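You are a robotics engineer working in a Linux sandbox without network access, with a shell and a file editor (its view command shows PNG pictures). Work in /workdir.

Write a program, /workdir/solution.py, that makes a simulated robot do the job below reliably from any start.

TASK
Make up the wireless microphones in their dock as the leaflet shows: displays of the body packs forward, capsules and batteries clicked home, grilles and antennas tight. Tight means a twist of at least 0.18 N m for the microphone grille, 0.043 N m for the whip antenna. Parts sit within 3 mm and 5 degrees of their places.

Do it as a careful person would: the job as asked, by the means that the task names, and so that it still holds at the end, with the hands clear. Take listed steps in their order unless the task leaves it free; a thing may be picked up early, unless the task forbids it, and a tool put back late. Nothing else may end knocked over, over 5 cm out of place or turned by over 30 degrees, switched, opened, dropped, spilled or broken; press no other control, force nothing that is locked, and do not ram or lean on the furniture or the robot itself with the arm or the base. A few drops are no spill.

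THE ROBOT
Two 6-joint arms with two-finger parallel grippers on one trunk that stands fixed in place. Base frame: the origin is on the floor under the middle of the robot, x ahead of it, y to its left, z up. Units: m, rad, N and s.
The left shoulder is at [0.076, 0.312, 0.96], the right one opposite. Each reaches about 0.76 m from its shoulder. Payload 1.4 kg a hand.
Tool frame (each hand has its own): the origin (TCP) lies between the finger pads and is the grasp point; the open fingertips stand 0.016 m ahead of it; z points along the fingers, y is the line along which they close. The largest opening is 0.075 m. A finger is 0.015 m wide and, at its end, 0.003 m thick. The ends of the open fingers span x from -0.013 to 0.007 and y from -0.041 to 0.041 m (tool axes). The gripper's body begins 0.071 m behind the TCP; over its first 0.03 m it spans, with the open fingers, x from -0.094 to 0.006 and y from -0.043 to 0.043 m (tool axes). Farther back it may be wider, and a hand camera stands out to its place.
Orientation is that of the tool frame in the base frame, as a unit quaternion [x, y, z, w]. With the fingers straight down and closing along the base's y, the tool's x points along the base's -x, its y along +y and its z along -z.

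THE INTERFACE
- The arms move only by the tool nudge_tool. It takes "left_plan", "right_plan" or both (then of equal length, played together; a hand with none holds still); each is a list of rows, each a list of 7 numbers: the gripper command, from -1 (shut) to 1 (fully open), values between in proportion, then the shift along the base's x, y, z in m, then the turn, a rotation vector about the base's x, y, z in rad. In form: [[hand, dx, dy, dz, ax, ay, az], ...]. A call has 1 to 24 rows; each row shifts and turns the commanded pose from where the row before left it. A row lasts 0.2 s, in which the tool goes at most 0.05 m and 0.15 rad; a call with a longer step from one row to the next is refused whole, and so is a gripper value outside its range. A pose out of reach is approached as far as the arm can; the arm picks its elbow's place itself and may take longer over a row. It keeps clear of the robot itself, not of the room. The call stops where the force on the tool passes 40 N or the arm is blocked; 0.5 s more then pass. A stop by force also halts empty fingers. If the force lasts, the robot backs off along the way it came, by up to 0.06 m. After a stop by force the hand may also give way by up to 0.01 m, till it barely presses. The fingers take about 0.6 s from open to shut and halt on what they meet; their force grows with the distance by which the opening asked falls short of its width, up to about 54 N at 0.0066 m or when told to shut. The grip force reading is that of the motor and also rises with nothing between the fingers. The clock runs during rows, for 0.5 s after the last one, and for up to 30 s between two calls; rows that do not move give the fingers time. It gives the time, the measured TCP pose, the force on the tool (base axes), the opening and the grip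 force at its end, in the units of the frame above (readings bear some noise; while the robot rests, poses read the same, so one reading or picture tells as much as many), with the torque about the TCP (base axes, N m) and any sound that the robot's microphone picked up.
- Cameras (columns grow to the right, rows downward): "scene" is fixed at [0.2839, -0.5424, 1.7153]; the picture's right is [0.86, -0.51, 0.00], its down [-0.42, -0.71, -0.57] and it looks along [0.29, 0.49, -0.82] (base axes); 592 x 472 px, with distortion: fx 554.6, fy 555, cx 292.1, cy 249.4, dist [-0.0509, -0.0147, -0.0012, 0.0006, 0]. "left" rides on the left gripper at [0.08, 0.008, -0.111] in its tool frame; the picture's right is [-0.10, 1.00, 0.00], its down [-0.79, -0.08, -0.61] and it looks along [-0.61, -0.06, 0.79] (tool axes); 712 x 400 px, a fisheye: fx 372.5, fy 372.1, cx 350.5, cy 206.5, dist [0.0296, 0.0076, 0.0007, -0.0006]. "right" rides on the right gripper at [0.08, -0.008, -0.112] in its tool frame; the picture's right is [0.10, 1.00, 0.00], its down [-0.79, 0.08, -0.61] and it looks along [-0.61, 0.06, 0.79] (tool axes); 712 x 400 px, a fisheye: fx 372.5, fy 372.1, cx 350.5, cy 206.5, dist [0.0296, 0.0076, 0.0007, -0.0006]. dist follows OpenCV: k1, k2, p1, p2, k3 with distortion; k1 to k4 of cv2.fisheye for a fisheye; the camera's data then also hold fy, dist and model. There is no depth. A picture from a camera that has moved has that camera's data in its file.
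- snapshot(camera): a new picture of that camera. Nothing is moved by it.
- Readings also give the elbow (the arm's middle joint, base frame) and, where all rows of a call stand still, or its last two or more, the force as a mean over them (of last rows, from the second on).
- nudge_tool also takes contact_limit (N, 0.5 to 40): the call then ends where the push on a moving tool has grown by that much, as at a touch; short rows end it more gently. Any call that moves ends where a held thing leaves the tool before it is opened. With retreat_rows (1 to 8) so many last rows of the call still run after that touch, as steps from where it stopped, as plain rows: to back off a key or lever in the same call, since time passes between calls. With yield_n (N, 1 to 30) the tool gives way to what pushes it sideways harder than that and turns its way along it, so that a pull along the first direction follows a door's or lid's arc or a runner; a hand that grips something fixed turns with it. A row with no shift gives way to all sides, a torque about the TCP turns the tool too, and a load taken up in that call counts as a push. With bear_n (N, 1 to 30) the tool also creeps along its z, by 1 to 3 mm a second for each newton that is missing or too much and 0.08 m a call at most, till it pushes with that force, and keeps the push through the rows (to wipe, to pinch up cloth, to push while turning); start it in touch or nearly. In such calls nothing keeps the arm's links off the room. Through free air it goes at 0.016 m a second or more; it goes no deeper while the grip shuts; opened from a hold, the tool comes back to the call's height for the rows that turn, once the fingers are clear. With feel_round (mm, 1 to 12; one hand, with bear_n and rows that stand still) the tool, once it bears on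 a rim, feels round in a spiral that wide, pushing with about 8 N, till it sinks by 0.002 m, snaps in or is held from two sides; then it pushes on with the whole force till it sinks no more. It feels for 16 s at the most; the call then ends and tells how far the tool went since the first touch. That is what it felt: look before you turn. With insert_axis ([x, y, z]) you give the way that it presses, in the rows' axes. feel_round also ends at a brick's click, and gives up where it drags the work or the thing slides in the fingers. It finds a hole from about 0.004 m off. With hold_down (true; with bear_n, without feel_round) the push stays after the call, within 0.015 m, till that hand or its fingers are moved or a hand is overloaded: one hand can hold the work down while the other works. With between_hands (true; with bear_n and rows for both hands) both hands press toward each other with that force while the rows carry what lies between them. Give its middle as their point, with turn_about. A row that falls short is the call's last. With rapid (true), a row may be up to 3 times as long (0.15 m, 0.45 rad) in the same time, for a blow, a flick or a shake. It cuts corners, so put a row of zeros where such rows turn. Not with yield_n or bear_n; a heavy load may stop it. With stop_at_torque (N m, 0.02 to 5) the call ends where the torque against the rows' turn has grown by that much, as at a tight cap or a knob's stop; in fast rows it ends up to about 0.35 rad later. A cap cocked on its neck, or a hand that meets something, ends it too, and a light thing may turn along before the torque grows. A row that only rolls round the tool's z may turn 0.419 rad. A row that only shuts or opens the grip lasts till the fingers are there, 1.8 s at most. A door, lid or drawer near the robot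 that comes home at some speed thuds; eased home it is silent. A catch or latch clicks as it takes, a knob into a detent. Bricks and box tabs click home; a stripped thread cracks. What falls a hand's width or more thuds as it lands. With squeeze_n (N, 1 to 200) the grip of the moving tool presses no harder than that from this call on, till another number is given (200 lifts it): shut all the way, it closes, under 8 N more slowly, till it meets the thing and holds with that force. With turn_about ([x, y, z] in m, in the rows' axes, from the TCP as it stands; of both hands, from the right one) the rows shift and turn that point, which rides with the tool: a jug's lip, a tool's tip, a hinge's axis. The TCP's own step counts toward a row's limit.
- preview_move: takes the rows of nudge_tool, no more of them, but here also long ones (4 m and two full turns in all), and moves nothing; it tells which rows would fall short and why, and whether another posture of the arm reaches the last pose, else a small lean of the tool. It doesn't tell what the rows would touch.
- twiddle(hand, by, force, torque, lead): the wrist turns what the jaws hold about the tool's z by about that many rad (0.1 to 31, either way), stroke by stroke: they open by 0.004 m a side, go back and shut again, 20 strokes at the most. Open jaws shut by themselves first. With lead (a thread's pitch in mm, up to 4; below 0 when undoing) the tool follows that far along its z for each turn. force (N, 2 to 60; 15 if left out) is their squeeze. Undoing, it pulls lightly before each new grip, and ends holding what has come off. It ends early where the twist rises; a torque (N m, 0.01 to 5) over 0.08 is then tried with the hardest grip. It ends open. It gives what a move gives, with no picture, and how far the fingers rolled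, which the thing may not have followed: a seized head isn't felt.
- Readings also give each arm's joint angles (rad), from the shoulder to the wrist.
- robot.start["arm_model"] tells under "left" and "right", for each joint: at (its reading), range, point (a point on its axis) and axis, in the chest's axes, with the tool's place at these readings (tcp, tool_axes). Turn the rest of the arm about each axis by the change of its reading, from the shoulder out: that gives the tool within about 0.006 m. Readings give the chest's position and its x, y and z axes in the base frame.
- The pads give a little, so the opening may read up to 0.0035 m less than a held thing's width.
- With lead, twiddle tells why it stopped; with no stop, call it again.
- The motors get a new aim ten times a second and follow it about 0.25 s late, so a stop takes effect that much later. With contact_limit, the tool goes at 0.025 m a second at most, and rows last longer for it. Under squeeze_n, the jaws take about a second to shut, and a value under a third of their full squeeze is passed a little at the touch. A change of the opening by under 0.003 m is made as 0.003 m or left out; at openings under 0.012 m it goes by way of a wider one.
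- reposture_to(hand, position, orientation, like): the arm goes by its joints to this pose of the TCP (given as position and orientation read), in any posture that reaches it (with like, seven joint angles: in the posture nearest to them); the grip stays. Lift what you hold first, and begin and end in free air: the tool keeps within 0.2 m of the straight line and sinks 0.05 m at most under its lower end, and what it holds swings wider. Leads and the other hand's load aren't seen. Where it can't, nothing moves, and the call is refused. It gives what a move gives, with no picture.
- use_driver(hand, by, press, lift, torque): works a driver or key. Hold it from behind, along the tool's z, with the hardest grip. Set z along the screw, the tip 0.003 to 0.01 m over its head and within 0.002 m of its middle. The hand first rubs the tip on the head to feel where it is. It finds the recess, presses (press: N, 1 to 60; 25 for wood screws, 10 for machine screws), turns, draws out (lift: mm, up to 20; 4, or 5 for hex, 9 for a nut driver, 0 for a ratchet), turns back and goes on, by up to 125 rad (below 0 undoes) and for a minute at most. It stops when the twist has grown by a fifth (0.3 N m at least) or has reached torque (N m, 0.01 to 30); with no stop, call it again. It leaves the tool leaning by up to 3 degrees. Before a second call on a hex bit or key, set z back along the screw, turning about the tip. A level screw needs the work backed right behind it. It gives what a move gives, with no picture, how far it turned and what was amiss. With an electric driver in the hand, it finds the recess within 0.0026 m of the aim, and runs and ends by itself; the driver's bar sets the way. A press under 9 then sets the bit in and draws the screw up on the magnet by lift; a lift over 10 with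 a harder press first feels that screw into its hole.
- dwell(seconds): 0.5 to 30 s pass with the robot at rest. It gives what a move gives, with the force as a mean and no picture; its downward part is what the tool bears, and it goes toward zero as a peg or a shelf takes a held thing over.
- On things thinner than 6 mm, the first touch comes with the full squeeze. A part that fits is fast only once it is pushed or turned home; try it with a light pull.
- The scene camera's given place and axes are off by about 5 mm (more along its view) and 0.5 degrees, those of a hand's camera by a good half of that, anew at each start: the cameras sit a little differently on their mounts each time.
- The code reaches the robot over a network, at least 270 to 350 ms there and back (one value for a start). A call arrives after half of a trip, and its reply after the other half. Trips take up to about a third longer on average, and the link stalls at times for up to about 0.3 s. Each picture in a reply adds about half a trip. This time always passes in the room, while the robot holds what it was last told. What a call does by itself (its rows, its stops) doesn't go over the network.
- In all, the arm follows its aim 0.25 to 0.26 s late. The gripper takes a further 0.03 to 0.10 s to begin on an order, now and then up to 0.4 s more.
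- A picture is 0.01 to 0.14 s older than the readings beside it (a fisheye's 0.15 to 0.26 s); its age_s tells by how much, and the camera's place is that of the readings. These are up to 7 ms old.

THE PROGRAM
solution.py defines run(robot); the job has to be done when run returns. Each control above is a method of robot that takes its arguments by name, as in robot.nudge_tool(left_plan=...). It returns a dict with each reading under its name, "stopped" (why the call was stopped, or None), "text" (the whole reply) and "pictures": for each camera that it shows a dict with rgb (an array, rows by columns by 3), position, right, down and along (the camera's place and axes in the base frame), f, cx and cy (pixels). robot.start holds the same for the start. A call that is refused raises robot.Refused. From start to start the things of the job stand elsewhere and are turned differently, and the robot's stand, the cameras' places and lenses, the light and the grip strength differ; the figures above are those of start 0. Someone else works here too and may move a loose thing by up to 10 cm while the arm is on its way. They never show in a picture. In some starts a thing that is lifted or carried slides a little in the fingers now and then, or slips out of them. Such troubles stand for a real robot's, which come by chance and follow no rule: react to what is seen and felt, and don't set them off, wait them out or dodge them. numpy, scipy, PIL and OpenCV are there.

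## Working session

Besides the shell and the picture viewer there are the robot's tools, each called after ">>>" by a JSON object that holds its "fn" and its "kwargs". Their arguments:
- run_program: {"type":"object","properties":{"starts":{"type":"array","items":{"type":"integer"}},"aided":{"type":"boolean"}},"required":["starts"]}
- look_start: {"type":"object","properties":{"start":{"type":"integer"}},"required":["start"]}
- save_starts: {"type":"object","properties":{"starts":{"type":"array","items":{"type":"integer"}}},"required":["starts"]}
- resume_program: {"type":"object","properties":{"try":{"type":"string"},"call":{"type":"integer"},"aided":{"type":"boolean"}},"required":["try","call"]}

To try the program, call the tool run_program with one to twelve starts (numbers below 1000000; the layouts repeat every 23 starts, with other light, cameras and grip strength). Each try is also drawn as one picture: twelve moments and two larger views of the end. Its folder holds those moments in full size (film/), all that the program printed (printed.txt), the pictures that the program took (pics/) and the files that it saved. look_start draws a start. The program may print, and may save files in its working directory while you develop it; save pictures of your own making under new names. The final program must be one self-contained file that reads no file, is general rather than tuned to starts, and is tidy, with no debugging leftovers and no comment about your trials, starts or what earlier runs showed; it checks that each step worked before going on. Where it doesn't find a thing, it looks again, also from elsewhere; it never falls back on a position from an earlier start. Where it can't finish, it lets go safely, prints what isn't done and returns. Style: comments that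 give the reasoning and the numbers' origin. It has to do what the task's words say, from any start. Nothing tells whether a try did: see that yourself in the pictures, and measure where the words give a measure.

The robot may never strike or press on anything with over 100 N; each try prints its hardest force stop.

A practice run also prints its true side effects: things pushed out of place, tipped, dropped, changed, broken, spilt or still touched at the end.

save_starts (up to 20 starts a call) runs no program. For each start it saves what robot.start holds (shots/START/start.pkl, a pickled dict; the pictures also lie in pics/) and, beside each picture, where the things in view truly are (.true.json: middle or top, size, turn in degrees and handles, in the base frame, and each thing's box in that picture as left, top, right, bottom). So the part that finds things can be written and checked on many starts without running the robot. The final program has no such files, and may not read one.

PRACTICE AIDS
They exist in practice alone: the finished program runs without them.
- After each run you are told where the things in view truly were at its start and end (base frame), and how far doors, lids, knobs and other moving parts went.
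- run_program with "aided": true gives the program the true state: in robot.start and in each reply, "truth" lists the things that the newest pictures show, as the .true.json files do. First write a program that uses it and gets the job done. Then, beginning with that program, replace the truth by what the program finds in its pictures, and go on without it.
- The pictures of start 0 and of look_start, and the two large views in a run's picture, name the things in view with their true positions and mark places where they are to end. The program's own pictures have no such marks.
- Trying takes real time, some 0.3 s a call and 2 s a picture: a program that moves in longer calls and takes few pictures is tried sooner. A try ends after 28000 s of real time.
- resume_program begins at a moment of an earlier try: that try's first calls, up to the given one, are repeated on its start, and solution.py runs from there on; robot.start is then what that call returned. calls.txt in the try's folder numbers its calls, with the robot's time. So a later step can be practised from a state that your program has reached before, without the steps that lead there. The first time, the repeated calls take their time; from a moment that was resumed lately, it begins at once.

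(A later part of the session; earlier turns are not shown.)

```bash
cd /workdir && cat src/i_job.py
```

```text
# ----------------------------------------------------------------------------
# The job
# ----------------------------------------------------------------------------
TURN = 2 * np.pi
ATTEMPTS = 6


class Job(Fitter):
    def __init__(self, robot):
        super().__init__(World(robot))
        world = self.world
        self.dock = Seat(world, 'the', DOCK, None)
        channels = ('CH1', 'CH2', 'CH3', 'CH4')
        # The seats in the leaflet's order. Their places are measured from parts that sit home.
        handles = [Seat(world, name, HANDLE, self.dock, (*xy, 10)) for name, xy in zip(channels, SOCKETS)]
        packs = [Seat(world, name, shape, self.dock, (x, y + 0.5, 10))
                 for name, shape, (x, y) in zip(channels[2:], (BLACK_PACK, BEIGE_PACK), POCKETS)]

        def pair(shapes, below, at):
            return [Seat(world, seat.name[:3], shape, seat, at) for shape, seat in zip(shapes, below)]

        self.seats = ([self.dock] + handles + pair((RED_RING, BLUE_RING), handles, (0, 0, 135))
                      + pair([CAPSULE] * 2, handles, (0, 0, 155.5)) + pair([GRILLE] * 2, handles, (0, 0, 147))
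                      + packs + pair([ANTENNA] * 2, packs, (22, 0, 82.5)) + pair([BATTERY] * 2, packs, (-8.8, 0, 33.6)))
        self.missing = set()  # what a whole search has not found

    def loose(self, seat):
        return [thing for thing in self.world.all(seat.shape) if thing.seat is None]

    def mount(self, seat):
        """Bring a loose part to its seat and leave it there. A capsule is clicked home while still held."""
        loose = sorted(self.loose(seat), key=lambda t: np.linalg.norm(t.middle - seat.at(0)[:3, 3]))
        arm, spin = self.fetch(loose, seat)
        arm.heard, thing, height = '', arm.load, seat.fit.landing
        self.insert(arm, seat, spin)
        if seat.shape is CAPSULE:
            seat.clicked = self.clicked(arm) or self.press(arm, self.tool_for(arm, seat.at(height) @ spin), thing.local[:3, 3])
            height = 0
        elif seat.shape is ANTENNA:
            self.park(arm.partner)
            spins = spin @ rot_z(-np.arange(5, 31, 5) * DEG)
            arm.follow(arm.joints(self.tool_for(arm, seat.at(height - MM) @ spins)), speed=0.6, free=False)
            spin = spins[-1]
        self.leave_in(arm, seat, spin, height)

    def lone_strokes(self, thing):
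        swings = [Swings(self.world, arm, thing.T, TURNING[thing.shape]).widest() for arm in self.world.arms]
        a = np.argmin([swing[0] for swing in swings])
        if swings[a][0] == NO:
            raise Trouble('no hand can turn the %s' % thing.name)
        self.park(self.world.arms[a].partner)
        return Strokes(self, self.world.arms[a], thing, swings[a])

    def sink(self, seat):
        """A part that has been screwed down is at its final height."""
        seat.part.origin = shift(0, 0, -seat.miss(seat.part)[1]) @ seat.part.origin
        seat.part.loosen(spread_of((0, 0, 1), 0))

    def screw_antenna(self, seat):
        """The pocket holds the pack. The thread is three turns long; then the pads slip, the later the harder they grip."""
        strokes = self.lone_strokes(seat.part)
        friction = []
        while seat.turned + strokes.turned < 2.6 * TURN or len(friction) < 2:
            friction.append(strokes.stroke(6)[0])
        tight = 0
        while tight < 2 and strokes.turned < 6 * TURN:
            # The arm's own friction reads as 0.05 N m or so; a twist counts that stands well clear of it.
            tight += strokes.stroke(30)[0] - min(np.median(friction), 0.08) > 2 * 0.043
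        seat.turned += strokes.turned
        strokes.leave()
        self.sink(seat)
        self.confirm(strokes.arm, seat.part)
        if tight < 2:
            raise Trouble('the %s did not come tight' % seat.name)

    def screw_grille(self, seat):
        """One hand runs the grille down its three turns. Then the handle spins along, so the other has to hold it."""
        world, grille, handle = self.world, seat.part, seat.below.part
        if seat.turned < 3.4 * TURN:
            strokes = self.lone_strokes(grille)
            while seat.turned + strokes.turned < 3.4 * TURN:
                strokes.stroke(10)
            seat.turned += strokes.turned
            strokes.leave()
            self.sink(seat)
            self.confirm(strokes.arm, grille)
        plan = plan_pair(world, handle, grille, handle.T, world.arms)
        print('   pair cost %.1f' % plan[0])  # DEV
        if plan[0] == NO:
            return self.tighten_in_air(seat)
        _, holder, hold, swing = plan
        self.park(holder.partner)
        self.approach(holder, handle, hold, HOLDING.width[0], SWING_GAP)
        self.grip(holder, handle, HOLDING.width[0], FULL_SQUEEZE)
        tight = self.tighten(holder, grille, swing)
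        self.let_go(holder, SWING_GAP)
        if not tight:
            raise Trouble('the %s did not come tight' % seat.name)

    def tighten(self, holder, grille, swing):
        """The holding arm stands still, so its wrist reads the twist to about 0.04 N m."""
        grille.parent.shake(1)
        strokes = Strokes(self, holder.partner, grille, swing)
        squeeze, twist, idle = 24, 0, -holder.torque[2]
        while twist < 0.3 and strokes.turned < 3 * TURN:
            twist = strokes.stroke(squeeze)[1] - idle
            if twist > 0.1:
                squeeze = min(1.3 * squeeze, 54)
        strokes.leave()
        self.park(holder.partner)
        return twist >= 0.3

    def tighten_in_air(self, seat):
        """Only one arm reaches the socket: it lifts the microphone toward the other, and puts it back after."""
        world, grille, socket, handle = self.world, seat.part, seat.below, seat.below.part
        start = Station(world, handle, handle.T, socket.fit.entry + 0.02, SWING_GAP, HOLDING).check()
        flatness = 20 * place(HOLDING.T, (-0.09, 0, -0.07))[:, 0, 2]
        if start.cost.min() == NO:
            raise Trouble('no hand can hold the %s' % socket.name)
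        a, g = np.unravel_index((start.best() + flatness).argmin(), start.best().shape)
        holder = world.arms[a]
        self.pick(holder, handle, start, g)
        holder.shut(FULL_SQUEEZE)
        places = [shift(x, y, handle.T[2, 3] + 0.03) for x in (0.4, 0.5, 0.6) for y in (-0.1, 0, 0.1)]
        plans = [plan_pair(world, handle, grille, T, [holder], self.held_grasp(holder)) for T in places]
        k = np.argmin([plan[0] for plan in plans])
        print('   air', [round(float(plan[0]), 1) for plan in plans])  # DEV
        tight = False
        if plans[k][0] < NO:
            _, _, hold, (cost, g, *headings) = plans[k]
            self.carry_to(holder, places[k] @ hold @ handle.local)
            # The swing's headings were counted from the handle before it was turned.
            spin = hold @ handle.local
            turned = np.arctan2(spin[1, 0], spin[0, 0])
            tight = self.tighten(holder, grille, (cost, g, *(np.array(headings) - turned)))
        self.put_back(holder, socket)
        if not tight:
            raise Trouble('the %s did not come tight' % seat.name)

    def put_back(self, arm, seat):
        self.check_load(arm)
        a, goal = self.world.arms.index(arm), seat.station(arm.load, self.held_grasp(arm)).check()
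        if goal.best()[a, 0] == NO:
            raise Trouble('the %s cannot go back as it is held' % seat.name)
        spin = inverse(goal.T) @ goal.pose_for(a, 0)
        self.insert(arm, seat, spin)
        self.leave_in(arm, seat, spin, 0)

    def complete(self, seat):
        if not (seat.part or self.loose(seat)) or (seat.below and not seat.below.part):
            raise Trouble('it is nowhere to be seen')
        if seat is self.dock:
            self.world.all(DOCK)[0].seat = seat
            return
        if seat.part is None:
            seat.clicked, seat.turned = False, 0.0
            self.mount(seat)
        if seat.shape in PRESSES and not seat.clicked:
            seat.clicked = self.press_with_fingertips(seat)
            if not seat.clicked:
                raise Trouble('the %s did not click' % seat.name)
        elif seat.shape is GRILLE:
            self.screw_grille(seat)
        elif seat.shape is ANTENNA:
            self.screw_antenna(seat)
        aside, height, lean = seat.miss(seat.part)
        print('   result', np.array([aside / MM, height / MM, lean / DEG]), vs_truth(self.world, seat.part))  # DEV
        if np.hypot(aside, height) > 3 * MM or lean > 5 * DEG:
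            seat.part.seat = None
            raise Trouble('the %s does not sit in its place' % seat.name)

    def clear_hands(self, put_down=False):
        """After trouble: lift what is held, let go of what is only gripped, and bring both arms home."""
        world = self.world
        for arm in world.arms * 3:
            try:
                if arm.load:
                    self.check_load(arm)
                    if world.room(arm, arm.q[None], arm.width, loaded=True)[0] < 3 * MM:
                        self.withdraw(arm, shift(0, 0, 0.045) @ arm.T)
                    if put_down:
                        self.set_aside(arm)
                elif arm.grip == -1:
                    arm.open_to(arm.width + RELEASE_GAP + 1.5 * MM)
                self.park(arm)
            except Trouble as trouble:
                print(trouble)

    def attend_to(self, seat):
        """Make a few attempts at a seat. What has gone astray might stand in the way, so it is sought first."""
        world = self.world
        for _ in range(ATTEMPTS):
            print('== %s  t=%.0f' % (seat.name, self.world.robot.t))  # DEV
            try:
                if set(world.lost) - self.missing or not (seat.part or self.loose(seat)):
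                    self.take_stock()
                    self.missing = set(world.lost)
                self.complete(seat)
                seat.done = True
                checkpoint(self.world.robot, self)  # DEV
                return
            except Trouble as trouble:
                print('%s: %s' % (seat.name, trouble))
                self.clear_hands()
        self.clear_hands(put_down=True)

    def ready_for(self, seat):
        """Nothing goes over a part that isn't in place yet."""
        earlier = self.seats[:self.seats.index(seat)]
        return all(other.done for other in earlier if other is seat.below or (seat.shape is GRILLE and other.below is seat.below))

    def review(self):
        """Look once more at each part that shows. What is gone from its place has to be done again."""
        for seat in self.seats[1:]:
            try:
                if seat.done and seat.part and seat.shape in (GRILLE, ANTENNA, BATTERY):
                    self.inspect(seat.part)
            except Trouble as trouble:
                print(trouble)
            seat.done = seat.done and seat.part is not None

    def work(self):
        for _ in range(2):
            for seat in self.seats:
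                if not seat.done and self.ready_for(seat):
                    self.attend_to(seat)
            self.review()
            if all(seat.done for seat in self.seats):
                break
        self.clear_hands(put_down=True)
        for seat in self.seats:
            if not seat.done:
                print('not done:', seat.name)
```

```bash
cd /workdir && dev/build.sh dev/full.py && cat src/e_sight.py
```

```text
# ----------------------------------------------------------------------------
# What lies where, as seen
# ----------------------------------------------------------------------------
# The robot's shelf, column and mast, measured in the scene pictures.
TRUNK = Shape('trunk', [brick((-80, 160), (-470, 470), (850, 900), HAND_COLOUR), tube(90, 0, 860, HAND_COLOUR),
                        tube(35, 900, 1500, HAND_COLOUR, at=(-20, 0))])
# The leaflet is an A3 card that leans back by 28 degrees over a flat foot; its face looks along -y.
PAPER = (200, 197, 188)
LEAFLET = Shape('leaflet', [Solid([(x, y + back, z) for x in (-210, 210) for y, z in ((0, 0), (140, 263)) for back in (0, 2)],
                                  PAPER, tapered=True), brick((-210, 210), (0, 193), (0, 1), PAPER)], mottled=True)
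LARGE = [LEAFLET, DOCK, HOLDER]
STOCK = LARGE + [RED_RING, BLUE_RING, BLACK_PACK, BEIGE_PACK] + 2 * [HANDLE, CAPSULE, GRILLE, ANTENNA, BATTERY]

RESTING = spread_of((1.0, 1.0, 0.05), (0.05, 0.05, 1.0))  # on the table: free only to slide and turn
REACH, CELL = 0.76, 0.01
CELLS = np.stack(np.meshgrid(np.arange(0, 1.2, CELL), np.arange(-1, 1, CELL), TABLE_Z), -1)[:, :, 0]


def reach_to(points):
    """How far points are, in plan, from the nearer arm's turntable."""
    return np.hypot(points[..., 0] - BASE['left'][0], np.abs(points[..., 1]) - BASE['left'][1])


class Thing(Frame):
    def __init__(self, estimate, shape):
        super().__init__(estimate, None, np.eye(4), RESTING, shape)
        self.name, self.seat = shape.name, None
        self.freedom, self.pivot = RESTING, None
        self.grain = np.inf  # of the last picture in which its colours were matched
        self.fell = False

    def rest_on(self, parent, local, freedom, pivot=None):
        """Set the pose, with the spread by which the thing can move there."""
        self.freedom, self.pivot = freedom, pivot
        self.put(parent, local, freedom, pivot)

    def shake(self, share):
        self.loosen(share * self.freedom, self.pivot)

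    def rides_on(self, frame):
        return self.parent is frame or (isinstance(self.parent, Thing) and self.parent.rides_on(frame))

    @property
    def loose(self):
        return self.parent is None or self.parent.shape is HOLDER

    @property
    def middle(self):
        return place(self.T, self.shape.centre)


class Sight:
    def __init__(self, robot):
        self.robot, self.estimate, self.rng = robot, Estimate(), np.random.default_rng(0)
        self.arms = [Arm(robot, side, self.estimate) for side in BASE]
        self.arms[0].partner, self.arms[1].partner = self.arms[::-1]
        self.fingers = {arm: [Frame(self.estimate, arm, np.eye(4), spread_of(0.2, 0.1), f) for f in FINGERS]
                        for arm in self.arms}
        self.scene = Frame(self.estimate, None, camera_pose(robot.start['pictures']['scene']), spread_of(6, 0.5))
        self.things, self.lost = [], [Thing(self.estimate, shape) for shape in STOCK]
        # Cells of the table that were seen with nothing on them: ever, and in the present search.
        self.bare, self.searched = np.zeros((2,) + CELLS.shape[:2], bool)

    def all(self, shape):
        return [thing for thing in self.things if thing.shape is shape]

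    def forget(self, thing):
        self.things.remove(thing)
        self.lost.append(thing)
        self.searched[:] = False

    def in_view(self, view, thing):
        corners = thing.shape.centre + thing.shape.size / 2 * np.array([[0, 0, 0], *np.eye(3), *-np.eye(3)])
        return view.shows(view.project(place(thing.T, corners))).any()

    def look(self, arm=None):
        """Take a picture with an arm's camera, else the scene camera, and bring all that is known up to date.

        Gives (edge length, share found) for each thing in view.
        """
        name, camera = (arm.side, arm.camera) if arm else ('scene', self.scene)
        picture = self.robot.snapshot(camera=name)['pictures'][name]
        if arm:
            arm.set_read(camera_pose(picture) @ inverse(arm.mount))  # the same reading with more digits
            for frame, sign in zip(self.fingers[arm], (-1, 1)):
                frame.put(arm, shift(0, sign * arm.width / 2, 0), spread_of((0.2, 0.6, 0.2), 0.1))
        view = self.view = View(picture, camera.T)
        canvas, things = Canvas(view), [thing for thing in self.things if self.in_view(view, thing)]
        for thing in things:
            thing.shake(0.12)
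        if not self.register(canvas, camera, things):
            return {}
        seen = self.fit(view, camera, things + self.fingers.get(arm, []))
        self.chart(canvas)
        # Edges only polish a pose. Colours tell where a thing has gone, or which way round it lies,
        # so they are asked again when its edges fit poorly or it shows far larger than before.
        doubted = [t for t in things if t.loose and seen[t][0] > 5
                   and (seen[t][1] < 0.6 or view.grain(t.middle) < 0.85 * t.grain)]
        if (doubted or self.lost) and self.bare.sum() > 100:
            seen.update(self.fit(view, camera, self.find(canvas, camera, doubted, seen)))
        return {thing: seen[thing] for thing in self.things if thing in seen}

    def pin(self, view, camera, thing, pixel, noise):
        """Take it that a thing's middle is seen at this pixel."""
        view.T = camera.T
        H = view.rates(thing.middle[None])[0] @ (thing.rates() - camera.rates())
        self.estimate.observe(H, H @ self.estimate.x + pixel - view.project(thing.middle), [noise] * 2)
        view.T = camera.T

    def register(self, canvas, camera, things):
        """Where the picture may be off by more than edges can bridge, first bring the things onto their colours.

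        Such errors are mostly the camera's, so they shift all things together in a few ways. These are searched.
        Gives whether the picture can be used: one that shows only scraps of what is known would fit anywhere.
        """
        view, seeing = canvas.view, camera.rates()
        things = [t for t in things if not t.rides_on(camera.parent or camera) and view.shows(view.project(t.middle))]
        if not things:
            return True
        values, vectors = np.linalg.eigh(self.estimate.cov)
        twists = [(t.rates() - seeing) @ vectors * np.sqrt(np.maximum(values, 0)) for t in things]
        middles = np.array([t.middle for t in things])
        ways, sizes, modes = np.linalg.svd(np.vstack(view.rates(middles) @ twists), full_matrices=False)
        doubt = np.median(np.linalg.norm((ways * sizes).reshape(len(things), -1), axis=1))  # pixels
        if doubt < 7:
            return True
        self.hide_robot(canvas, camera)
        dabs = [[a[0] for a in canvas.dabs(t.shape, t.T[None], 60)[:3]] + [swatches(t.shape)[3][:60]] for t in things]
        points, area, distance, tints = map(np.concatenate, zip(*dabs))
        pixels, owner = view.project(points), np.repeat(np.arange(len(things)), 60)
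        shifts = view.rates(points) @ (twists @ modes[:6].T)[owner]
        area *= render(view.eye, unit(points - view.eye), [(t.shape, t.T) for t in things])[2] == owner
        # Small things pin a picture as well as large ones do.
        area /= np.sqrt(np.bincount(owner, area) + 50)[owner]
        mottled = np.array([t.shape.mottled for t in things])[owner]
        tries, best = self.rng.normal(size=(1500, shifts.shape[2])), None
        for step in (0.5, 0.3, 0.15, 0.08, 0.04):
            at, in_picture = canvas.under(pixels + np.einsum('ndk,tk->tnd', shifts, tries))
            shown = area * in_picture * (distance < canvas.depth[at])
            gains = shown * canvas.gain(at, misfit(canvas.tints[at], tints), mottled)
            order = np.argsort(0.5 * np.sum(tries ** 2, 1) - gains.sum(1))
            best, gains, shown = tries[order[0]], gains[order[0]], shown[order[0]]
            tries = np.vstack([best, np.repeat(tries[order[:20]], 25, 0) + step * self.rng.normal(size=(500, len(best)))])
        matched = np.bincount(owner, gains) > 0.3 * np.bincount(owner, area) + 0.1
        print('   register %.0f of %.0f, %d of %d, doubt %.0f' % (gains.sum(), shown.sum(), matched.sum(), len(things), doubt))  # DEV
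        if gains.sum() < max(0.4 * shown.sum(), 1.6 * doubt):
            return doubt < 14
        pixels = view.project(middles) + (ways[:, :6] * sizes[:6] @ best).reshape(-1, 2)
        for k in np.nonzero(matched)[0]:
            self.pin(view, camera, things[k], pixels[k], 3 + 0.1 * things[k].shape.radius / view.grain(middles[k]))
        return True

    def screens(self, view, frames):
        """All the other bodies that may hide these frames."""
        screens = [(t.shape, t.T) for t in self.things if t not in frames and self.in_view(view, t)] + [(TRUNK, np.eye(4))]
        for arm in self.arms:
            screens += arm.bodies()[:1] if self.fingers[arm][0] in frames else arm.bodies()
        return screens

    def fit(self, view, camera, frames):
        """Fit the estimate to the picture's edges.

        A thing that fits poorly may have been nudged or caught on a wrong edge, so it gets a second try with
        more play. Whatever still isn't where it should be is left out, and the rest fitted again.
        """
        estimate, seen, retried = self.estimate, {}, False
        start, screens = estimate.x.copy(), self.screens(view, frames)
        while frames:
            cov, length, agreed = fit_edges(view, camera, frames, screens)
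            seen.update(zip(frames, zip(length, agreed)))
            poor = [f for f in frames if isinstance(f, Thing) and seen[f][0] > 15 and seen[f][1] < 0.6]
            wrong = [f for f in frames if seen[f][0] > 0 and seen[f][1] < 0.45]
            if not wrong and (retried or not poor):
                estimate.cov = cov
                break
            estimate.x = start.copy()
            if poor and not retried:
                for thing in poor:
                    thing.shake(2.5)
            else:
                screens += [(f.shape, f.T) for f in wrong]
                frames = [f for f in frames if f not in wrong]
            retried = True
        view.T = camera.T
        return seen

    def chart(self, canvas):
        """Note the cells of the table that show its colour."""
        at, in_picture = canvas.under(canvas.view.project(CELLS))
        green = (in_picture & (canvas.table[at] < 4)).astype(np.uint8)
        self.searched |= cv2.morphologyEx(green, cv2.MORPH_OPEN, np.ones((3, 3))) > 0
        self.bare |= self.searched

    def hide_robot(self, canvas, camera):
        if canvas.depth.min() > 0:
            for arm in self.arms:
                own = arm.camera is camera
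                hand = [canvas.covered(*body)[0] for body in arm.bodies()]
                links = [canvas.within(centre, radius + 0.01) for centre, radius in zip(*arm.balls(arm.q))]
                canvas.blank(np.concatenate(hand + links[9 * own:]), 8)
            canvas.blank(canvas.covered(TRUNK, np.eye(4))[0], 6)

    def guesses(self, canvas, thing, outline):
        """Likely poses of a thing, as (odds, pose, parent). One that isn't lost is sought only round its place."""
        shape, near = thing.shape, np.inf if thing in self.lost else thing.shape.radius

        def allowed(xy):
            reached = reach_to(xy) < REACH + 2 * shape.radius
            return reached & inside(outline, xy, -0.05) & (np.linalg.norm(xy - thing.middle[:2], axis=1) < near)

        # Antennas come in their holder, and only batteries come on any of their faces.
        rests = RESTS.get(shape, [UPRIGHT]) + FALLS.get(shape, []) * (thing.fell or shape is BATTERY)
        guesses = [(1.0 if rest is rests[0] else 0.8, T, None) for rest in rests if thing.fell or shape is not ANTENNA
                   for T in canvas.search(shape, rest, allowed, self.rng)]
        for holder in self.all(HOLDER) if shape is ANTENNA else []:
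            holes = holder.T @ ANTENNA_HOLES
            guesses += [(1.5, T, holder) for T in holes[allowed(holes[:, :2, 3])]]
        return guesses

    def offers(self, canvas, thing, guesses):
        """The guesses that the colours bear out, with their evidence."""
        shape, offers = thing.shape, []
        ratings = canvas.rate(shape, np.reshape([T for _, T, _ in guesses], (-1, 4, 4)))
        for (odds, T, parent), rating in zip(guesses, map(Rating._make, zip(*ratings))):
            # Much of the tall leaflet stands against the floor, where nothing can be told.
            if (rating.shown > (0.25 if shape is LEAFLET else 0.5) and rating.match > (0.45 if shape.mottled else 0.6)
                    and rating.evidence > max(0.2 * rating.size, 10)):
                offers.append((odds * rating.evidence, odds, T, parent))
        return sorted(offers, key=lambda offer: -offer[0])

    def polish(self, canvas, thing, offers):
        """Of these offers, turned and slid, the one whose edges and colours agree best: (pose, parent) or None."""
        shape, screens, trials = thing.shape, self.screens(canvas.view, [thing]), []

        def attempt(odds, T, parent):
            play = spread_of(0.4, 0.7) if parent else RESTING * 4 + np.array([1, 1, 0, 0, 0, 0]) * 0.02 * shape.radius
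            T, _, agreed = fit_alone(canvas.view, shape, T, play, screens)
            trials.append((odds * agreed * canvas.rate(shape, T[None]).evidence[0], odds, T, parent, agreed))

        for _, odds, T, parent in offers:
            middle = place(T, shape.centre)
            upright = shape in ROUND and T[2, 2] ** 2 > 0.9
            for angle in [0] if upright else [0, np.pi] + [k * np.pi + a for k in (0, 1) for a in (-0.4, 0.4)] * (shape not in ROUND):
                attempt(odds, shift(middle) @ rot_z(angle) @ shift(-middle) @ T, parent)
        # Long edges agree however far a thing is slid along them.
        _, odds, T, parent, _ = max(trials, key=lambda trial: trial[0])
        if shape in (DOCK, HOLDER, HANDLE):
            for step in (-0.3, -0.17, -0.08, 0.08, 0.17, 0.3):
                attempt(odds, shift(step * shape.radius * unit(T[:3, shape.size.argmax()] * [1, 1, 0])) @ T, parent)
        return next(((T, parent) for _, _, T, parent, agreed in sorted(trials, key=lambda trial: -trial[0])
                     if agreed > 0.55 and canvas.stands_free(shape, T) > 0.7), None)

    def retrace(self, arm, thing, play):
        """Seek, in the last picture, a thing that has slid in its seat or in the hand by more than edges can bridge.

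        `play` is the spread of such a slide. Gives the thing's (edge length, share found) afterwards.
        """
        view, shape, parent = self.view, thing.shape, thing.parent
        about = shift(place(thing.local, shape.centre) if thing.pivot is None else thing.pivot)
        poses = np.array([parent.T @ about @ small_move(d) @ inverse(about) @ thing.local
                          for d in play * self.rng.uniform(-2, 2, (600, 6))])
        canvas, screens, trials = Canvas(view), self.screens(view, [thing]), []
        for body in screens:
            at, depth = canvas.covered(*body)
            canvas.depth.flat[at] = depth
        evidence, pixels = canvas.rate(shape, poses, 150).evidence, view.project(place(poses, shape.skin[::10]))
        while len(trials) < 10 and evidence.max() > -np.inf:
            best = evidence.argmax()
            trials.append(fit_alone(view, shape, poses[best], spread_of(1.0, 1.0), screens))
            evidence[np.abs(pixels - pixels[best]).max((1, 2)) < 6] = -np.inf
        T, length, agreed = max(trials, key=lambda trial: trial[2] * np.sqrt(trial[1]))
        if length < 8 or agreed < 0.6:
            return length, 0.0
        thing.rest_on(parent, inverse(parent.T) @ T, thing.freedom, thing.pivot)
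        thing.loosen(0.2 * play, thing.pivot)
        return self.fit(view, arm.camera, [t for t in self.things if self.in_view(view, t)] + self.fingers[arm])[thing]

    def find(self, canvas, camera, doubted, seen):
        """Look for lost and doubted things. Gives those that got a new pose.

        The thing with most evidence goes first and takes its pixels from the others.
        """
        view, outline, found = canvas.view, CELLS[self.bare][:, :2], []
        self.hide_robot(canvas, camera)
        canvas.keep_to(outline)
        for thing in self.things:
            if thing not in doubted:
                canvas.paint(thing.shape, thing.T)
        for thing in list(doubted):
            rating = canvas.rate(thing.shape, thing.T[None])
            if rating.shown < 0.5:
                doubted.remove(thing)
                canvas.paint(thing.shape, thing.T)
            elif rating.bare > 0.5 or (rating.shown > 0.8 and seen[thing][1] < 0.4):
                doubted.remove(thing)
                self.forget(thing)
        for large in (True, False):
            sought = {t: self.guesses(canvas, t, outline) for t in doubted + self.lost if (t.shape in LARGE) == large}
            while sought := {t: guesses for t, guesses in sought.items() if guesses}:
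                offers = {t: self.offers(canvas, t, guesses) for t, guesses in sought.items()}
                thing = max(offers, key=lambda t: offers[t][0][0] if offers[t] else 0)
                if not offers[thing]:
                    break
                best = [offer for offer in offers[thing][:3] if offer[0] > 0.7 * offers[thing][0][0]]
                result = self.polish(canvas, thing, best)
                if result is None:
                    sought[thing] = [guess for guess in sought[thing] if not any(guess[1] is offer[2] for offer in best)]
                    continue
                if not (thing in doubted and seen[thing][1] > 0.6
                        and same_pose(thing.shape, result[0], thing.T, MM + 2 * view.grain(thing.middle))):
                    self.settle(view, camera, thing, *result)
                    found.append(thing)
                thing.grain = view.grain(thing.middle)
                canvas.paint(thing.shape, thing.T)
                del sought[thing]
        return found

    def settle(self, view, camera, thing, T, parent):
        if thing in self.lost:
            self.lost.remove(thing)
            self.things.append(thing)
        if parent:
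            thing.rest_on(parent, inverse(parent.T) @ T, spread_of(0.4, 0.7), np.zeros(3))
        else:
            thing.rest_on(None, T, RESTING)
            thing.loosen(spread_of((200, 200, 0), (0, 0, 3)))
            self.pin(view, camera, thing, view.project(thing.middle), 1.5)
```

>>> {"fn": "run_program", "kwargs": {"starts": [70,74,75,76,78], "aided": true}}

```text
start 70: the program crashed; ended at 78 s after 27 calls; force stops 0; side effects: none; picture: runs/042_start70/film.png
truly, at the start (base frame, m): charging dock middle [0.558, -0.013, 0.765], turned 110.0 degrees; microphone handle middle [0.45, 0.206, 0.758], turned -81.0 degrees; red channel ring middle [0.338, 0.135, 0.748], turned 65.0 degrees; microphone handle middle [0.424, 0.291, 0.758], turned -85.0 degrees; blue channel ring middle [0.371, -0.037, 0.748], turned -72.0 degrees; black body pack middle [0.561, -0.435, 0.786], turned 71.0 degrees; beige body pack middle [0.291, -0.443, 0.786], turned -87.0 degrees; microphone capsule middle [0.451, -0.263, 0.752], turned -132.0 degrees; microphone grille middle [0.458, -0.44, 0.77], turned -142.0 degrees; microphone capsule middle [0.33, 0.058, 0.752], turned -39.0 degrees; microphone grille middle [0.355, -0.173, 0.77], turned -31.0 degrees; whip antenna middle [0.38, -0.276, 0.788], turned -90.0 degrees; slim battery middle [0.629, -0.251, 0.749], turned -96.0 degrees; whip antenna middle [0.38, -0.316, 0.788], turned -90.0 degrees; slim battery middle [0.528, -0.249, 0.749], turned -9.0 degrees; parts holder middle [0.38, -0.338, 0.75], turned -90.0 degrees
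truly, at the end (base frame, m): charging dock middle [0.558, -0.013, 0.765], turned 110.0 degrees; microphone handle middle [0.45, 0.206, 0.758], turned -81.0 degrees; red channel ring middle [0.338, 0.135, 0.748], turned 65.0 degrees; microphone handle middle [0.424, 0.291, 0.758], turned -85.0 degrees; blue channel ring middle [0.371, -0.037, 0.748], turned -72.0 degrees; black body pack middle [0.561, -0.435, 0.786], turned 71.0 degrees; beige body pack middle [0.291, -0.443, 0.786], turned -87.0 degrees; microphone capsule middle [0.451, -0.263, 0.752], turned -132.0 degrees; microphone grille middle [0.458, -0.44, 0.77], turned -142.0 degrees; microphone capsule middle [0.33, 0.058, 0.752], turned -39.0 degrees; microphone grille middle [0.355, -0.173, 0.77], turned -31.0 degrees; whip antenna middle [0.38, -0.276, 0.788], turned -90.0 degrees; slim battery middle [0.629, -0.251, 0.749], turned -96.0 degrees; whip antenna middle [0.38, -0.316, 0.788], turned -90.0 degrees; slim battery middle [0.528, -0.249, 0.749], turned -9.0 degrees; parts holder middle [0.38, -0.338, 0.75], turned -90.0 degrees
Traceback (most recent call last):
  File "solution.py", line 2741, in run
    job = Job(Spy(robot)); job.work()
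                           ~~~~~~~~^^
  File "solution.py", line 2628, in work
    self.attend_to(seat)
    ~~~~~~~~~~~~~~^^^^^^
  File "solution.py", line 2600, in attend_to
    self.complete(seat)
    ~~~~~~~~~~~~~^^^^^^
  File "solution.py", line 2559, in complete
    self.mount(seat)
    ~~~~~~~~~~^^^^^^
  File "solution.py", line 2435, in mount
    arm, spin = self.fetch(loose, seat)
                ~~~~~~~~~~^^^^^^^^^^^^^
  File "solution.py", line 2193, in fetch
    self.pick(arms[a], thing, start, g)
    ~~~~~~~~~^^^^^^^^^^^^^^^^^^^^^^^^^^
  File "solution.py", line 2097, in pick
    self.approach(arm, thing, grasp, width, start.gap)
    ~~~~~~~~~~~~~^^^^^^^^^^^^^^^^^^^^^^^^^^^^^^^^^^^^^
  File "solution.py", line 2075, in approach
    if (not self.sees(arm, thing) and thing.loose) or np.linalg.norm(gap(thing.T, was) / spread_of(25, 25)) > 1:
                                                                     ~~~^^^^^^^^^^^^^^
TypeError: 'float' object is not callable

start 74: the program crashed; ended at 72 s after 27 calls; force stops 0; side effects: none; picture: runs/042_start74/film.png
truly, at the start (base frame, m): charging dock middle [0.577, -0.155, 0.765], turned -88.0 degrees; microphone handle middle [0.49, 0.101, 0.758], turned -96.0 degrees; red channel ring middle [0.476, 0.031, 0.748], turned -40.0 degrees; microphone handle middle [0.53, 0.208, 0.758], turned -125.0 degrees; blue channel ring middle [0.479, -0.063, 0.748], turned 160.0 degrees; black body pack middle [0.392, -0.173, 0.786], turned 104.0 degrees; beige body pack middle [0.417, -0.297, 0.786], turned 96.0 degrees; microphone capsule middle [0.476, -0.161, 0.752], turned -42.0 degrees; microphone grille middle [0.476, -0.227, 0.77], turned -88.0 degrees; microphone capsule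 middle [0.63, 0.056, 0.752], turned -65.0 degrees; microphone grille middle [0.693, -0.547, 0.77], turned 6.0 degrees; whip antenna middle [0.48, -0.376, 0.788], turned -90.0 degrees; slim battery middle [0.54, -0.502, 0.773], turned -127.0 degrees; whip antenna middle [0.48, -0.416, 0.788], turned -90.0 degrees; slim battery middle [0.405, -0.406, 0.749], turned 46.0 degrees; parts holder middle [0.48, -0.438, 0.75], turned -90.0 degrees
truly, at the end (base frame, m): charging dock middle [0.577, -0.155, 0.765], turned -88.0 degrees; microphone handle middle [0.49, 0.101, 0.758], turned -96.0 degrees; red channel ring middle [0.476, 0.031, 0.748], turned -40.0 degrees; microphone handle middle [0.53, 0.208, 0.758], turned -125.0 degrees; blue channel ring middle [0.479, -0.063, 0.748], turned 160.0 degrees; black body pack middle [0.392, -0.173, 0.786], turned 104.0 degrees; beige body pack middle [0.417, -0.297, 0.786], turned 96.0 degrees; microphone capsule middle [0.476, -0.161, 0.752], turned -42.0 degrees; microphone grille middle [0.476, -0.227, 0.77], turned -88.0 degrees; microphone capsule middle [0.63, 0.056, 0.752], turned -65.0 degrees; microphone grille middle [0.693, -0.547, 0.77], turned 6.0 degrees; whip antenna middle [0.48, -0.376, 0.788], turned -90.0 degrees; slim battery middle [0.54, -0.502, 0.773], turned -127.0 degrees; whip antenna middle [0.48, -0.416, 0.788], turned -90.0 degrees; slim battery middle [0.405, -0.406, 0.749], turned 46.0 degrees; leaflet middle [0.852, -0.067, 0.875], turned -89.0 degrees
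Traceback (most recent call last):
  File "solution.py", line 2741, in run
    job = Job(Spy(robot)); job.work()
                           ~~~~~~~~^^
  File "solution.py", line 2628, in work
    self.attend_to(seat)
    ~~~~~~~~~~~~~~^^^^^^
  File "solution.py", line 2600, in attend_to
    self.complete(seat)
    ~~~~~~~~~~~~~^^^^^^
  File "solution.py", line 2559, in complete
    self.mount(seat)
    ~~~~~~~~~~^^^^^^
  File "solution.py", line 2435, in mount
    arm, spin = self.fetch(loose, seat)
                ~~~~~~~~~~^^^^^^^^^^^^^
  File "solution.py", line 2193, in fetch
    self.pick(arms[a], thing, start, g)
    ~~~~~~~~~^^^^^^^^^^^^^^^^^^^^^^^^^^
  File "solution.py", line 2097, in pick
    self.approach(arm, thing, grasp, width, start.gap)
    ~~~~~~~~~~~~~^^^^^^^^^^^^^^^^^^^^^^^^^^^^^^^^^^^^^
  File "solution.py", line 2075, in approach
    if (not self.sees(arm, thing) and thing.loose) or np.linalg.norm(gap(thing.T, was) / spread_of(25, 25)) > 1:
                                                                     ~~~^^^^^^^^^^^^^^
TypeError: 'float' object is not callable

start 75: the program crashed; ended at 72 s after 27 calls; force stops 0; side effects: none; picture: runs/042_start75/film.png
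truly, at the start (base frame, m): charging dock middle [0.583, 0.03, 0.765], turned -74.0 degrees; microphone handle middle [0.46, 0.257, 0.758], turned -81.0 degrees; red channel ring middle [0.444, -0.122, 0.748], turned 129.0 degrees; microphone handle middle [0.522, 0.374, 0.758], turned -117.0 degrees; blue channel ring middle [0.374, 0.156, 0.748], turned 8.0 degrees; black body pack middle [0.36, -0.289, 0.786], turned 108.0 degrees; beige body pack middle [0.52, -0.373, 0.786], turned -153.0 degrees; microphone capsule middle [0.411, 0.044, 0.752], turned -65.0 degrees; microphone grille middle [0.542, -0.206, 0.77], turned -169.0 degrees; microphone capsule middle [0.363, 0.06, 0.752], turned 179.0 degrees; microphone grille middle [0.353, -0.207, 0.77], turned 176.0 degrees; whip antenna middle [0.43, -0.226, 0.788], turned -90.0 degrees; slim battery middle [0.644, -0.193, 0.749], turned -41.0 degrees; whip antenna middle [0.43, -0.266, 0.788], turned -90.0 degrees; slim battery middle [0.608, -0.288, 0.749], turned 89.0 degrees; parts holder middle [0.43, -0.288, 0.75], turned -90.0 degrees
truly, at the end (base frame, m): charging dock middle [0.583, 0.03, 0.765], turned -74.0 degrees; microphone handle middle [0.46, 0.257, 0.758], turned -81.0 degrees; red channel ring middle [0.444, -0.122, 0.748], turned 129.0 degrees; microphone handle middle [0.522, 0.374, 0.758], turned -117.0 degrees; blue channel ring middle [0.374, 0.156, 0.748], turned 8.0 degrees; black body pack middle [0.36, -0.289, 0.786], turned 108.0 degrees; beige body pack middle [0.52, -0.373, 0.786], turned -153.0 degrees; microphone capsule middle [0.411, 0.044, 0.752], turned -65.0 degrees; microphone grille middle [0.542, -0.206, 0.77], turned -169.0 degrees; microphone capsule middle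 [0.363, 0.06, 0.752], turned 179.0 degrees; microphone grille middle [0.353, -0.207, 0.77], turned 176.0 degrees; whip antenna middle [0.43, -0.226, 0.788], turned -90.0 degrees; slim battery middle [0.644, -0.193, 0.749], turned -41.0 degrees; whip antenna middle [0.43, -0.266, 0.788], turned -90.0 degrees; slim battery middle [0.608, -0.288, 0.749], turned 89.0 degrees; parts holder middle [0.43, -0.288, 0.75], turned -90.0 degrees
Traceback (most recent call last):
  File "solution.py", line 2741, in run
    job = Job(Spy(robot)); job.work()
                           ~~~~~~~~^^
  File "solution.py", line 2628, in work
    self.attend_to(seat)
    ~~~~~~~~~~~~~~^^^^^^
  File "solution.py", line 2600, in attend_to
    self.complete(seat)
    ~~~~~~~~~~~~~^^^^^^
  File "solution.py", line 2559, in complete
    self.mount(seat)
    ~~~~~~~~~~^^^^^^
  File "solution.py", line 2435, in mount
    arm, spin = self.fetch(loose, seat)
                ~~~~~~~~~~^^^^^^^^^^^^^
  File "solution.py", line 2193, in fetch
    self.pick(arms[a], thing, start, g)
    ~~~~~~~~~^^^^^^^^^^^^^^^^^^^^^^^^^^
  File "solution.py", line 2097, in pick
    self.approach(arm, thing, grasp, width, start.gap)
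    ~~~~~~~~~~~~~^^^^^^^^^^^^^^^^^^^^^^^^^^^^^^^^^^^^^
  File "solution.py", line 2075, in approach
    if (not self.sees(arm, thing) and thing.loose) or np.linalg.norm(gap(thing.T, was) / spread_of(25, 25)) > 1:
                                                                     ~~~^^^^^^^^^^^^^^
TypeError: 'float' object is not callable

start 76: the program crashed; ended at 71 s after 27 calls; force stops 0; side effects: none; picture: runs/042_start76/film.png
truly, at the start (base frame, m): charging dock middle [0.627, -0.04, 0.765], turned 87.0 degrees; microphone handle middle [0.558, 0.201, 0.758], turned -88.0 degrees; red channel ring middle [0.371, 0.216, 0.748], turned 151.0 degrees; microphone handle middle [0.521, 0.294, 0.758], turned -94.0 degrees; blue channel ring middle [0.405, 0.149, 0.748], turned 81.0 degrees; black body pack middle [0.531, -0.407, 0.786], turned 73.0 degrees; beige body pack middle [0.356, -0.378, 0.786], turned 125.0 degrees; microphone capsule middle [0.357, -0.028, 0.752], turned -31.0 degrees; microphone grille middle [0.461, -0.199, 0.77], turned -8.0 degrees; microphone capsule middle [0.416, -0.116, 0.752], turned -9.0 degrees; microphone grille middle [0.665, -0.455, 0.77], turned 77.0 degrees; whip antenna middle [0.43, -0.276, 0.788], turned -90.0 degrees; slim battery middle [0.483, -0.287, 0.773], turned -59.0 degrees; whip antenna middle [0.43, -0.316, 0.788], turned -90.0 degrees; slim battery middle [0.616, -0.28, 0.749], turned -12.0 degrees; parts holder middle [0.43, -0.338, 0.75], turned -90.0 degrees
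truly, at the end (base frame, m): charging dock middle [0.627, -0.04, 0.765], turned 87.0 degrees; microphone handle middle [0.558, 0.201, 0.758], turned -88.0 degrees; red channel ring middle [0.371, 0.216, 0.748], turned 151.0 degrees; microphone handle middle [0.521, 0.294, 0.758], turned -94.0 degrees; blue channel ring middle [0.405, 0.149, 0.748], turned 81.0 degrees; black body pack middle [0.531, -0.407, 0.786], turned 73.0 degrees; beige body pack middle [0.356, -0.378, 0.786], turned 125.0 degrees; microphone capsule middle [0.357, -0.028, 0.752], turned -31.0 degrees; microphone grille middle [0.461, -0.199, 0.77], turned -8.0 degrees; microphone capsule middle [0.416, -0.116, 0.752], turned -9.0 degrees; microphone grille middle [0.665, -0.455, 0.77], turned 77.0 degrees; whip antenna middle [0.43, -0.276, 0.788], turned -90.0 degrees; slim battery middle [0.483, -0.287, 0.773], turned -59.0 degrees; whip antenna middle [0.43, -0.316, 0.788], turned -90.0 degrees; slim battery middle [0.616, -0.28, 0.749], turned -12.0 degrees; parts holder middle [0.43, -0.338, 0.75], turned -90.0 degrees
Traceback (most recent call last):
  File "solution.py", line 2741, in run
    job = Job(Spy(robot)); job.work()
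                           ~~~~~~~~^^
  File "solution.py", line 2628, in work
    self.attend_to(seat)
    ~~~~~~~~~~~~~~^^^^^^
  File "solution.py", line 2600, in attend_to
    self.complete(seat)
    ~~~~~~~~~~~~~^^^^^^
  File "solution.py", line 2559, in complete
    self.mount(seat)
    ~~~~~~~~~~^^^^^^
  File "solution.py", line 2435, in mount
    arm, spin = self.fetch(loose, seat)
                ~~~~~~~~~~^^^^^^^^^^^^^
  File "solution.py", line 2193, in fetch
    self.pick(arms[a], thing, start, g)
    ~~~~~~~~~^^^^^^^^^^^^^^^^^^^^^^^^^^
  File "solution.py", line 2097, in pick
    self.approach(arm, thing, grasp, width, start.gap)
    ~~~~~~~~~~~~~^^^^^^^^^^^^^^^^^^^^^^^^^^^^^^^^^^^^^
  File "solution.py", line 2075, in approach
    if (not self.sees(arm, thing) and thing.loose) or np.linalg.norm(gap(thing.T, was) / spread_of(25, 25)) > 1:
                                                                     ~~~^^^^^^^^^^^^^^
TypeError: 'float' object is not callable

start 78: the program crashed; ended at 74 s after 27 calls; force stops 0; side effects: none; picture: runs/042_start78/film.png
truly, at the start (base frame, m): charging dock middle [0.594, 0.019, 0.765], turned -78.0 degrees; microphone handle middle [0.524, 0.227, 0.758], turned -86.0 degrees; red channel ring middle [0.362, 0.027, 0.748], turned -68.0 degrees; microphone handle middle [0.42, 0.345, 0.758], turned -83.0 degrees; blue channel ring middle [0.39, 0.179, 0.748], turned -111.0 degrees; black body pack middle [0.435, -0.432, 0.786], turned -159.0 degrees; beige body pack middle [0.671, -0.28, 0.786], turned -172.0 degrees; microphone capsule middle [0.421, 0.037, 0.752], turned 17.0 degrees; microphone grille middle [0.357, -0.152, 0.77], turned -20.0 degrees; microphone capsule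 middle [0.479, -0.045, 0.752], turned 175.0 degrees; microphone grille middle [0.468, 0.095, 0.77], turned 3.0 degrees; whip antenna middle [0.441, -0.152, 0.788], turned -89.0 degrees; slim battery middle [0.576, -0.205, 0.749], turned 152.0 degrees; whip antenna middle [0.442, -0.192, 0.788], turned -89.0 degrees; slim battery middle [0.366, -0.324, 0.749], turned 160.0 degrees; parts holder middle [0.443, -0.214, 0.75], turned -89.0 degrees
truly, at the end (base frame, m): charging dock middle [0.594, 0.019, 0.765], turned -78.0 degrees; microphone handle middle [0.524, 0.227, 0.758], turned -86.0 degrees; red channel ring middle [0.362, 0.027, 0.748], turned -68.0 degrees; microphone handle middle [0.42, 0.345, 0.758], turned -83.0 degrees; blue channel ring middle [0.39, 0.179, 0.748], turned -111.0 degrees; black body pack middle [0.435, -0.432, 0.786], turned -159.0 degrees; beige body pack middle [0.671, -0.28, 0.786], turned -172.0 degrees; microphone capsule middle [0.421, 0.037, 0.752], turned 17.0 degrees; microphone grille middle [0.357, -0.152, 0.77], turned -20.0 degrees; microphone capsule middle [0.479, -0.045, 0.752], turned 175.0 degrees; microphone grille middle [0.468, 0.095, 0.77], turned 3.0 degrees; whip antenna middle [0.441, -0.152, 0.788], turned -89.0 degrees; slim battery middle [0.576, -0.205, 0.749], turned 152.0 degrees; whip antenna middle [0.442, -0.192, 0.788], turned -89.0 degrees; slim battery middle [0.366, -0.324, 0.749], turned 160.0 degrees; leaflet middle [0.843, 0.06, 0.875], turned -94.0 degrees
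Traceback (most recent call last):
  File "solution.py", line 2741, in run
    job = Job(Spy(robot)); job.work()
                           ~~~~~~~~^^
  File "solution.py", line 2628, in work
    self.attend_to(seat)
    ~~~~~~~~~~~~~~^^^^^^
  File "solution.py", line 2600, in attend_to
    self.complete(seat)
    ~~~~~~~~~~~~~^^^^^^
  File "solution.py", line 2559, in complete
    self.mount(seat)
    ~~~~~~~~~~^^^^^^
  File "solution.py", line 2435, in mount
    arm, spin = self.fetch(loose, seat)
                ~~~~~~~~~~^^^^^^^^^^^^^
  File "solution.py", line 2193, in fetch
    self.pick(arms[a], thing, start, g)
    ~~~~~~~~~^^^^^^^^^^^^^^^^^^^^^^^^^^
  File "solution.py", line 2097, in pick
    self.approach(arm, thing, grasp, width, start.gap)
    ~~~~~~~~~~~~~^^^^^^^^^^^^^^^^^^^^^^^^^^^^^^^^^^^^^
  File "solution.py", line 2075, in approach
    if (not self.sees(arm, thing) and thing.loose) or np.linalg.norm(gap(thing.T, was) / spread_of(25, 25)) > 1:
                                                                     ~~~^^^^^^^^^^^^^^
TypeError: 'float' object is not callable
```

```bash
cd /workdir && cat dev/offline.py dev/feas.py dev/ed.py; cat dev/feasall.sh; python3 -c "import pyflakes" ; sed -n 1,75p src/c_vision.py
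```

```text
# offline world from a saved start
import sys,pickle,json,glob
sys.path[:0]=['dev']
def load(*extra):
    G={}
    src=''.join(open(f).read() for f in sorted(glob.glob('/workdir/src/[a-y]_*.py'))+['/workdir/dev/dbg.py',*extra])
    open('/tmp/all.py','w').write(src); exec(compile(src,'/tmp/all.py','exec'),G); G['World'].look=G['_look']; return G
def read_log(d):
    f=open(d+'/log.pkl','rb'); out=[]
    while True:
        try: out.append(pickle.load(f))
        except (EOFError,pickle.UnpicklingError): return out[0],out[1:]
class Tape:
    """Plays a run's replies back, whatever is asked."""
    class Refused(Exception): pass
    def __init__(s,run,at=0):
        s.d=sorted(glob.glob(f'/workdir/runs/{run}*'))[-1]; s.start,log=read_log(s.d); s.log=[e for e in log if e[0]>at]
    def __getattr__(s,name):
        def call(**kw):
            if not s.log: raise SystemExit('tape ended')
            n,nm,k,r,look=s.log.pop(0)
            if nm!=name: raise SystemExit('tape diverged at %d'%n)
            return dict(r,pictures={k['camera']:pickle.load(open(f'{s.d}/ov/{look:03d}.pkl','rb'))['picture']} if nm=='snapshot' else {})
        return call
class Fake:
    class Refused(Exception): pass
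    def __init__(s,n):
        s.start=pickle.load(open(f'/workdir/shots/{n}/start.pkl','rb'))
        s.truth=[t for c in ('scene','left','right') for t in json.load(open(f'/workdir/shots/{n}/pics/000_{c}.true.json'))['things']]
# offline plan feasibility from a replayed survey: python3 dev/feas.py starts...
from fnd import *
def world_of(n):
    w=replay(n); things_from_truth(w,w.robot.truth) if w.lost else None
    job=Job(w.robot); job.world=w
    for s in job.seats: s.world=w
    for a in w.arms: a.q=a.goal=a.home
    w.all(DOCK)[0].seat=job.dock
    return job,w
def seat_it(w,seat,thing):
    thing.seat=seat; thing.rest_on(seat.below.part,seat.home,seat.fit.play)
for n in sys.argv[1:] if __name__=='__main__' else []:
    job,w=world_of(n); t0=time.time(); out=[]
    for seat in job.seats[1:]:
        loose=sorted(job.loose(seat),key=lambda t:np.linalg.norm(t.middle-seat.at(0)[:3,3]))
        tag=seat.name[2]+seat.shape.name[:3]; s=''
        if not loose: thing=Thing(w.estimate,seat.shape); w.things.append(thing); s='unseen'
        else:
            thing,legs=next(((t,l) for t in loose for l in [job.plan(t,seat)] if l),(loose[0],None))
            if legs:
                c=max(max(l[2].best()[l[0],l[1]],l[3].best()[l[0],l[1]]) for l in legs)
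                if c>4.5 or len(legs)>2: s=''.join('LR'[l[0]] for l in legs)+'%.0f'%c
            else: s='NONE(pick %d seat %d)'%(np.isfinite(Station(w,thing,thing.T,gap=RELEASE_GAP).check().best()).sum(),np.isfinite(seat.station(thing).check().best()).sum())
        seat_it(w,seat,thing)
        if seat.shape in TURNING:
            sw=min((Swings(w,a,thing.T,TURNING[seat.shape]).widest() for a in w.arms),key=lambda s:s[0]); s+='/NOSWING' if sw[0]==NO else '/sw%.0f'%((sw[3]-sw[2])/DEG) if sw[3]-sw[2]<.8 else ''
        if seat.shape is GRILLE:
            p=plan_pair(w,thing.parent,thing,thing.parent.T,w.arms); s+='/p%.0f'%p[0]+(':%.0f'%((p[3][3]-p[3][2])/DEG) if p[0]<NO else '')
        if seat.shape is BATTERY:
            st=Station(w,thing,seat.at(0),.045,0,PRESSES[BATTERY],pushing=True).check()
            a,v,g=np.unravel_index(st.cost.argmin(),st.cost.shape); F=hardest_push(w.arms[a].side,st.q[a,0,v,g],FINGER_EDGE)
            if F<24 or st.cost.min()>4: s+='/pr%.0f:%.0fN'%(st.cost.min(),F)
        if s: out.append(tag+' '+s)
    print('L%d'%(int(n)%23),'%.0fs'%(time.time()-t0),' | '.join(out),flush=True)
def edit(p,*pairs):
    p=p if p.startswith('/') else '/workdir/'+p
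    s=open(p).read()
    for a,b in pairs:
        assert s.count(a)==1,(s.count(a),a)
        s=s.replace(a,b)
    open(p,'w').write(s)
def between(p,a,b,new):
    p=p if p.startswith('/') else '/workdir/'+p
    s=open(p).read(); i=s.index(a); j=s.index(b,i) if b else len(s)
    open(p,'w').write(s[:i]+new+s[j:])
#!/bin/sh
cd /workdir; export OPENBLAS_NUM_THREADS=1
L=${@:-23 24 25 26 27 28 30 31 32 33 34 50 52 58 59 60 61 62 64 65 66 67 68}; L=$(echo $L | tr ' ' '\n'); A=$(echo "$L" | awk 'NR%2'); B=$(echo "$L" | awk 'NR%2==0')
python3 dev/feas.py $A > /tmp/o1 2>&1 & python3 dev/feas.py $B > /tmp/o2 2>&1; wait; cat /tmp/o1 /tmp/o2 | grep -v "^   register\|^[0-9]" | sort -V | cut -c1-220


# ----------------------------------------------------------------------------
# Cameras
# ----------------------------------------------------------------------------
def camera_pose(picture):
    u, _, vt = np.linalg.svd(np.column_stack([picture['right'], picture['down'], picture['along']]))
    return pose(u @ vt, picture['position'])


class View:
    """A picture with its lens and the pose from which it was taken."""

    def __init__(self, picture, T):
        self.T, self.rgb = T, picture['rgb']
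        self.focal = np.array([picture['f'], picture['fy']])
        self.middle = np.array([picture['cx'], picture['cy']])
        self.dist, self.fisheye = np.asarray(picture['dist'], float), picture['model'] == 'fisheye'
        self.size = np.array(self.rgb.shape[1::-1])

    @cached_property
    def smooth(self):
        return cv2.GaussianBlur(self.rgb.astype(np.float32), (0, 0), 0.7)

    @property
    def eye(self):
        return self.T[:3, 3]

    def stretch(self, angle):
        k, a2 = self.dist, np.minimum(angle ** 2, 2.5)
        return 1 + a2 * (k[0] + a2 * (k[1] + a2 * (k[2] + a2 * k[3])))

    def project(self, points):
        c = (np.asarray(points, float) - self.eye) @ self.T[:3, :3]
        if self.fisheye:
            r = np.hypot(c[..., 0], c[..., 1]) + 1e-12
            angle = np.arctan2(r, c[..., 2])
            return c[..., :2] * (angle * self.stretch(angle) / r)[..., None] * self.focal + self.middle
        k1, k2, p1, p2, k3 = self.dist
        a, b = np.moveaxis(c[..., :2] / np.maximum(c[..., 2:], 1e-3), -1, 0)
        r2 = np.minimum(a * a + b * b, 1.0)
        k = 1 + r2 * (k1 + r2 * (k2 + r2 * k3))
        return np.stack([a * k + 2 * p1 * a * b + p2 * (r2 + 2 * a * a),
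                         b * k + p1 * (r2 + 2 * b * b) + 2 * p2 * a * b], -1) * self.focal + self.middle

    def rates(self, points):
        """How each point's pixel moves for a twist (shift at the base's origin, turn) of what it lies on."""
        step = self.project(points + 1e-5 * np.eye(3)[:, None]) - self.project(points)
        slope = step.transpose(1, 2, 0) / 1e-5
        return np.concatenate([slope, np.cross(points[:, None], slope)], -1)

    def grain(self, point):
        """The size of a pixel at that point."""
        return np.linalg.norm(point - self.eye) / self.focal[0]

    def rays(self, pixels):
        xy = (np.asarray(pixels, float).reshape(-1, 2) - self.middle) / self.focal
        if self.fisheye:
            bent = angle = np.linalg.norm(xy, axis=1) + 1e-12
            for _ in range(5):
                angle = bent / self.stretch(angle)
            c = np.c_[xy * (np.sin(angle) / bent)[:, None], np.cos(angle)]
        else:
            xy = cv2.undistortPoints(xy[:, None], np.eye(3), self.dist)[:, 0] if len(xy) else xy
            c = unit(np.c_[xy, np.ones(len(xy))])
        return c @ self.T[:3, :3].T

    def on_level(self, rays, z):
        return self.eye + rays * ((z - self.eye[2]) / np.minimum(rays[:, 2], -1e-3))[:, None]

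    def shows(self, pixels, border=4):
        within = (pixels > border) & (pixels < self.size - 1 - border)
        return within[..., 0] & within[..., 1]

    def colours(self, pixels):Traceback (most recent call last):
  File "<string>", line 1, in <module>
    import pyflakes
ModuleNotFoundError: No module named 'pyflakes'
```

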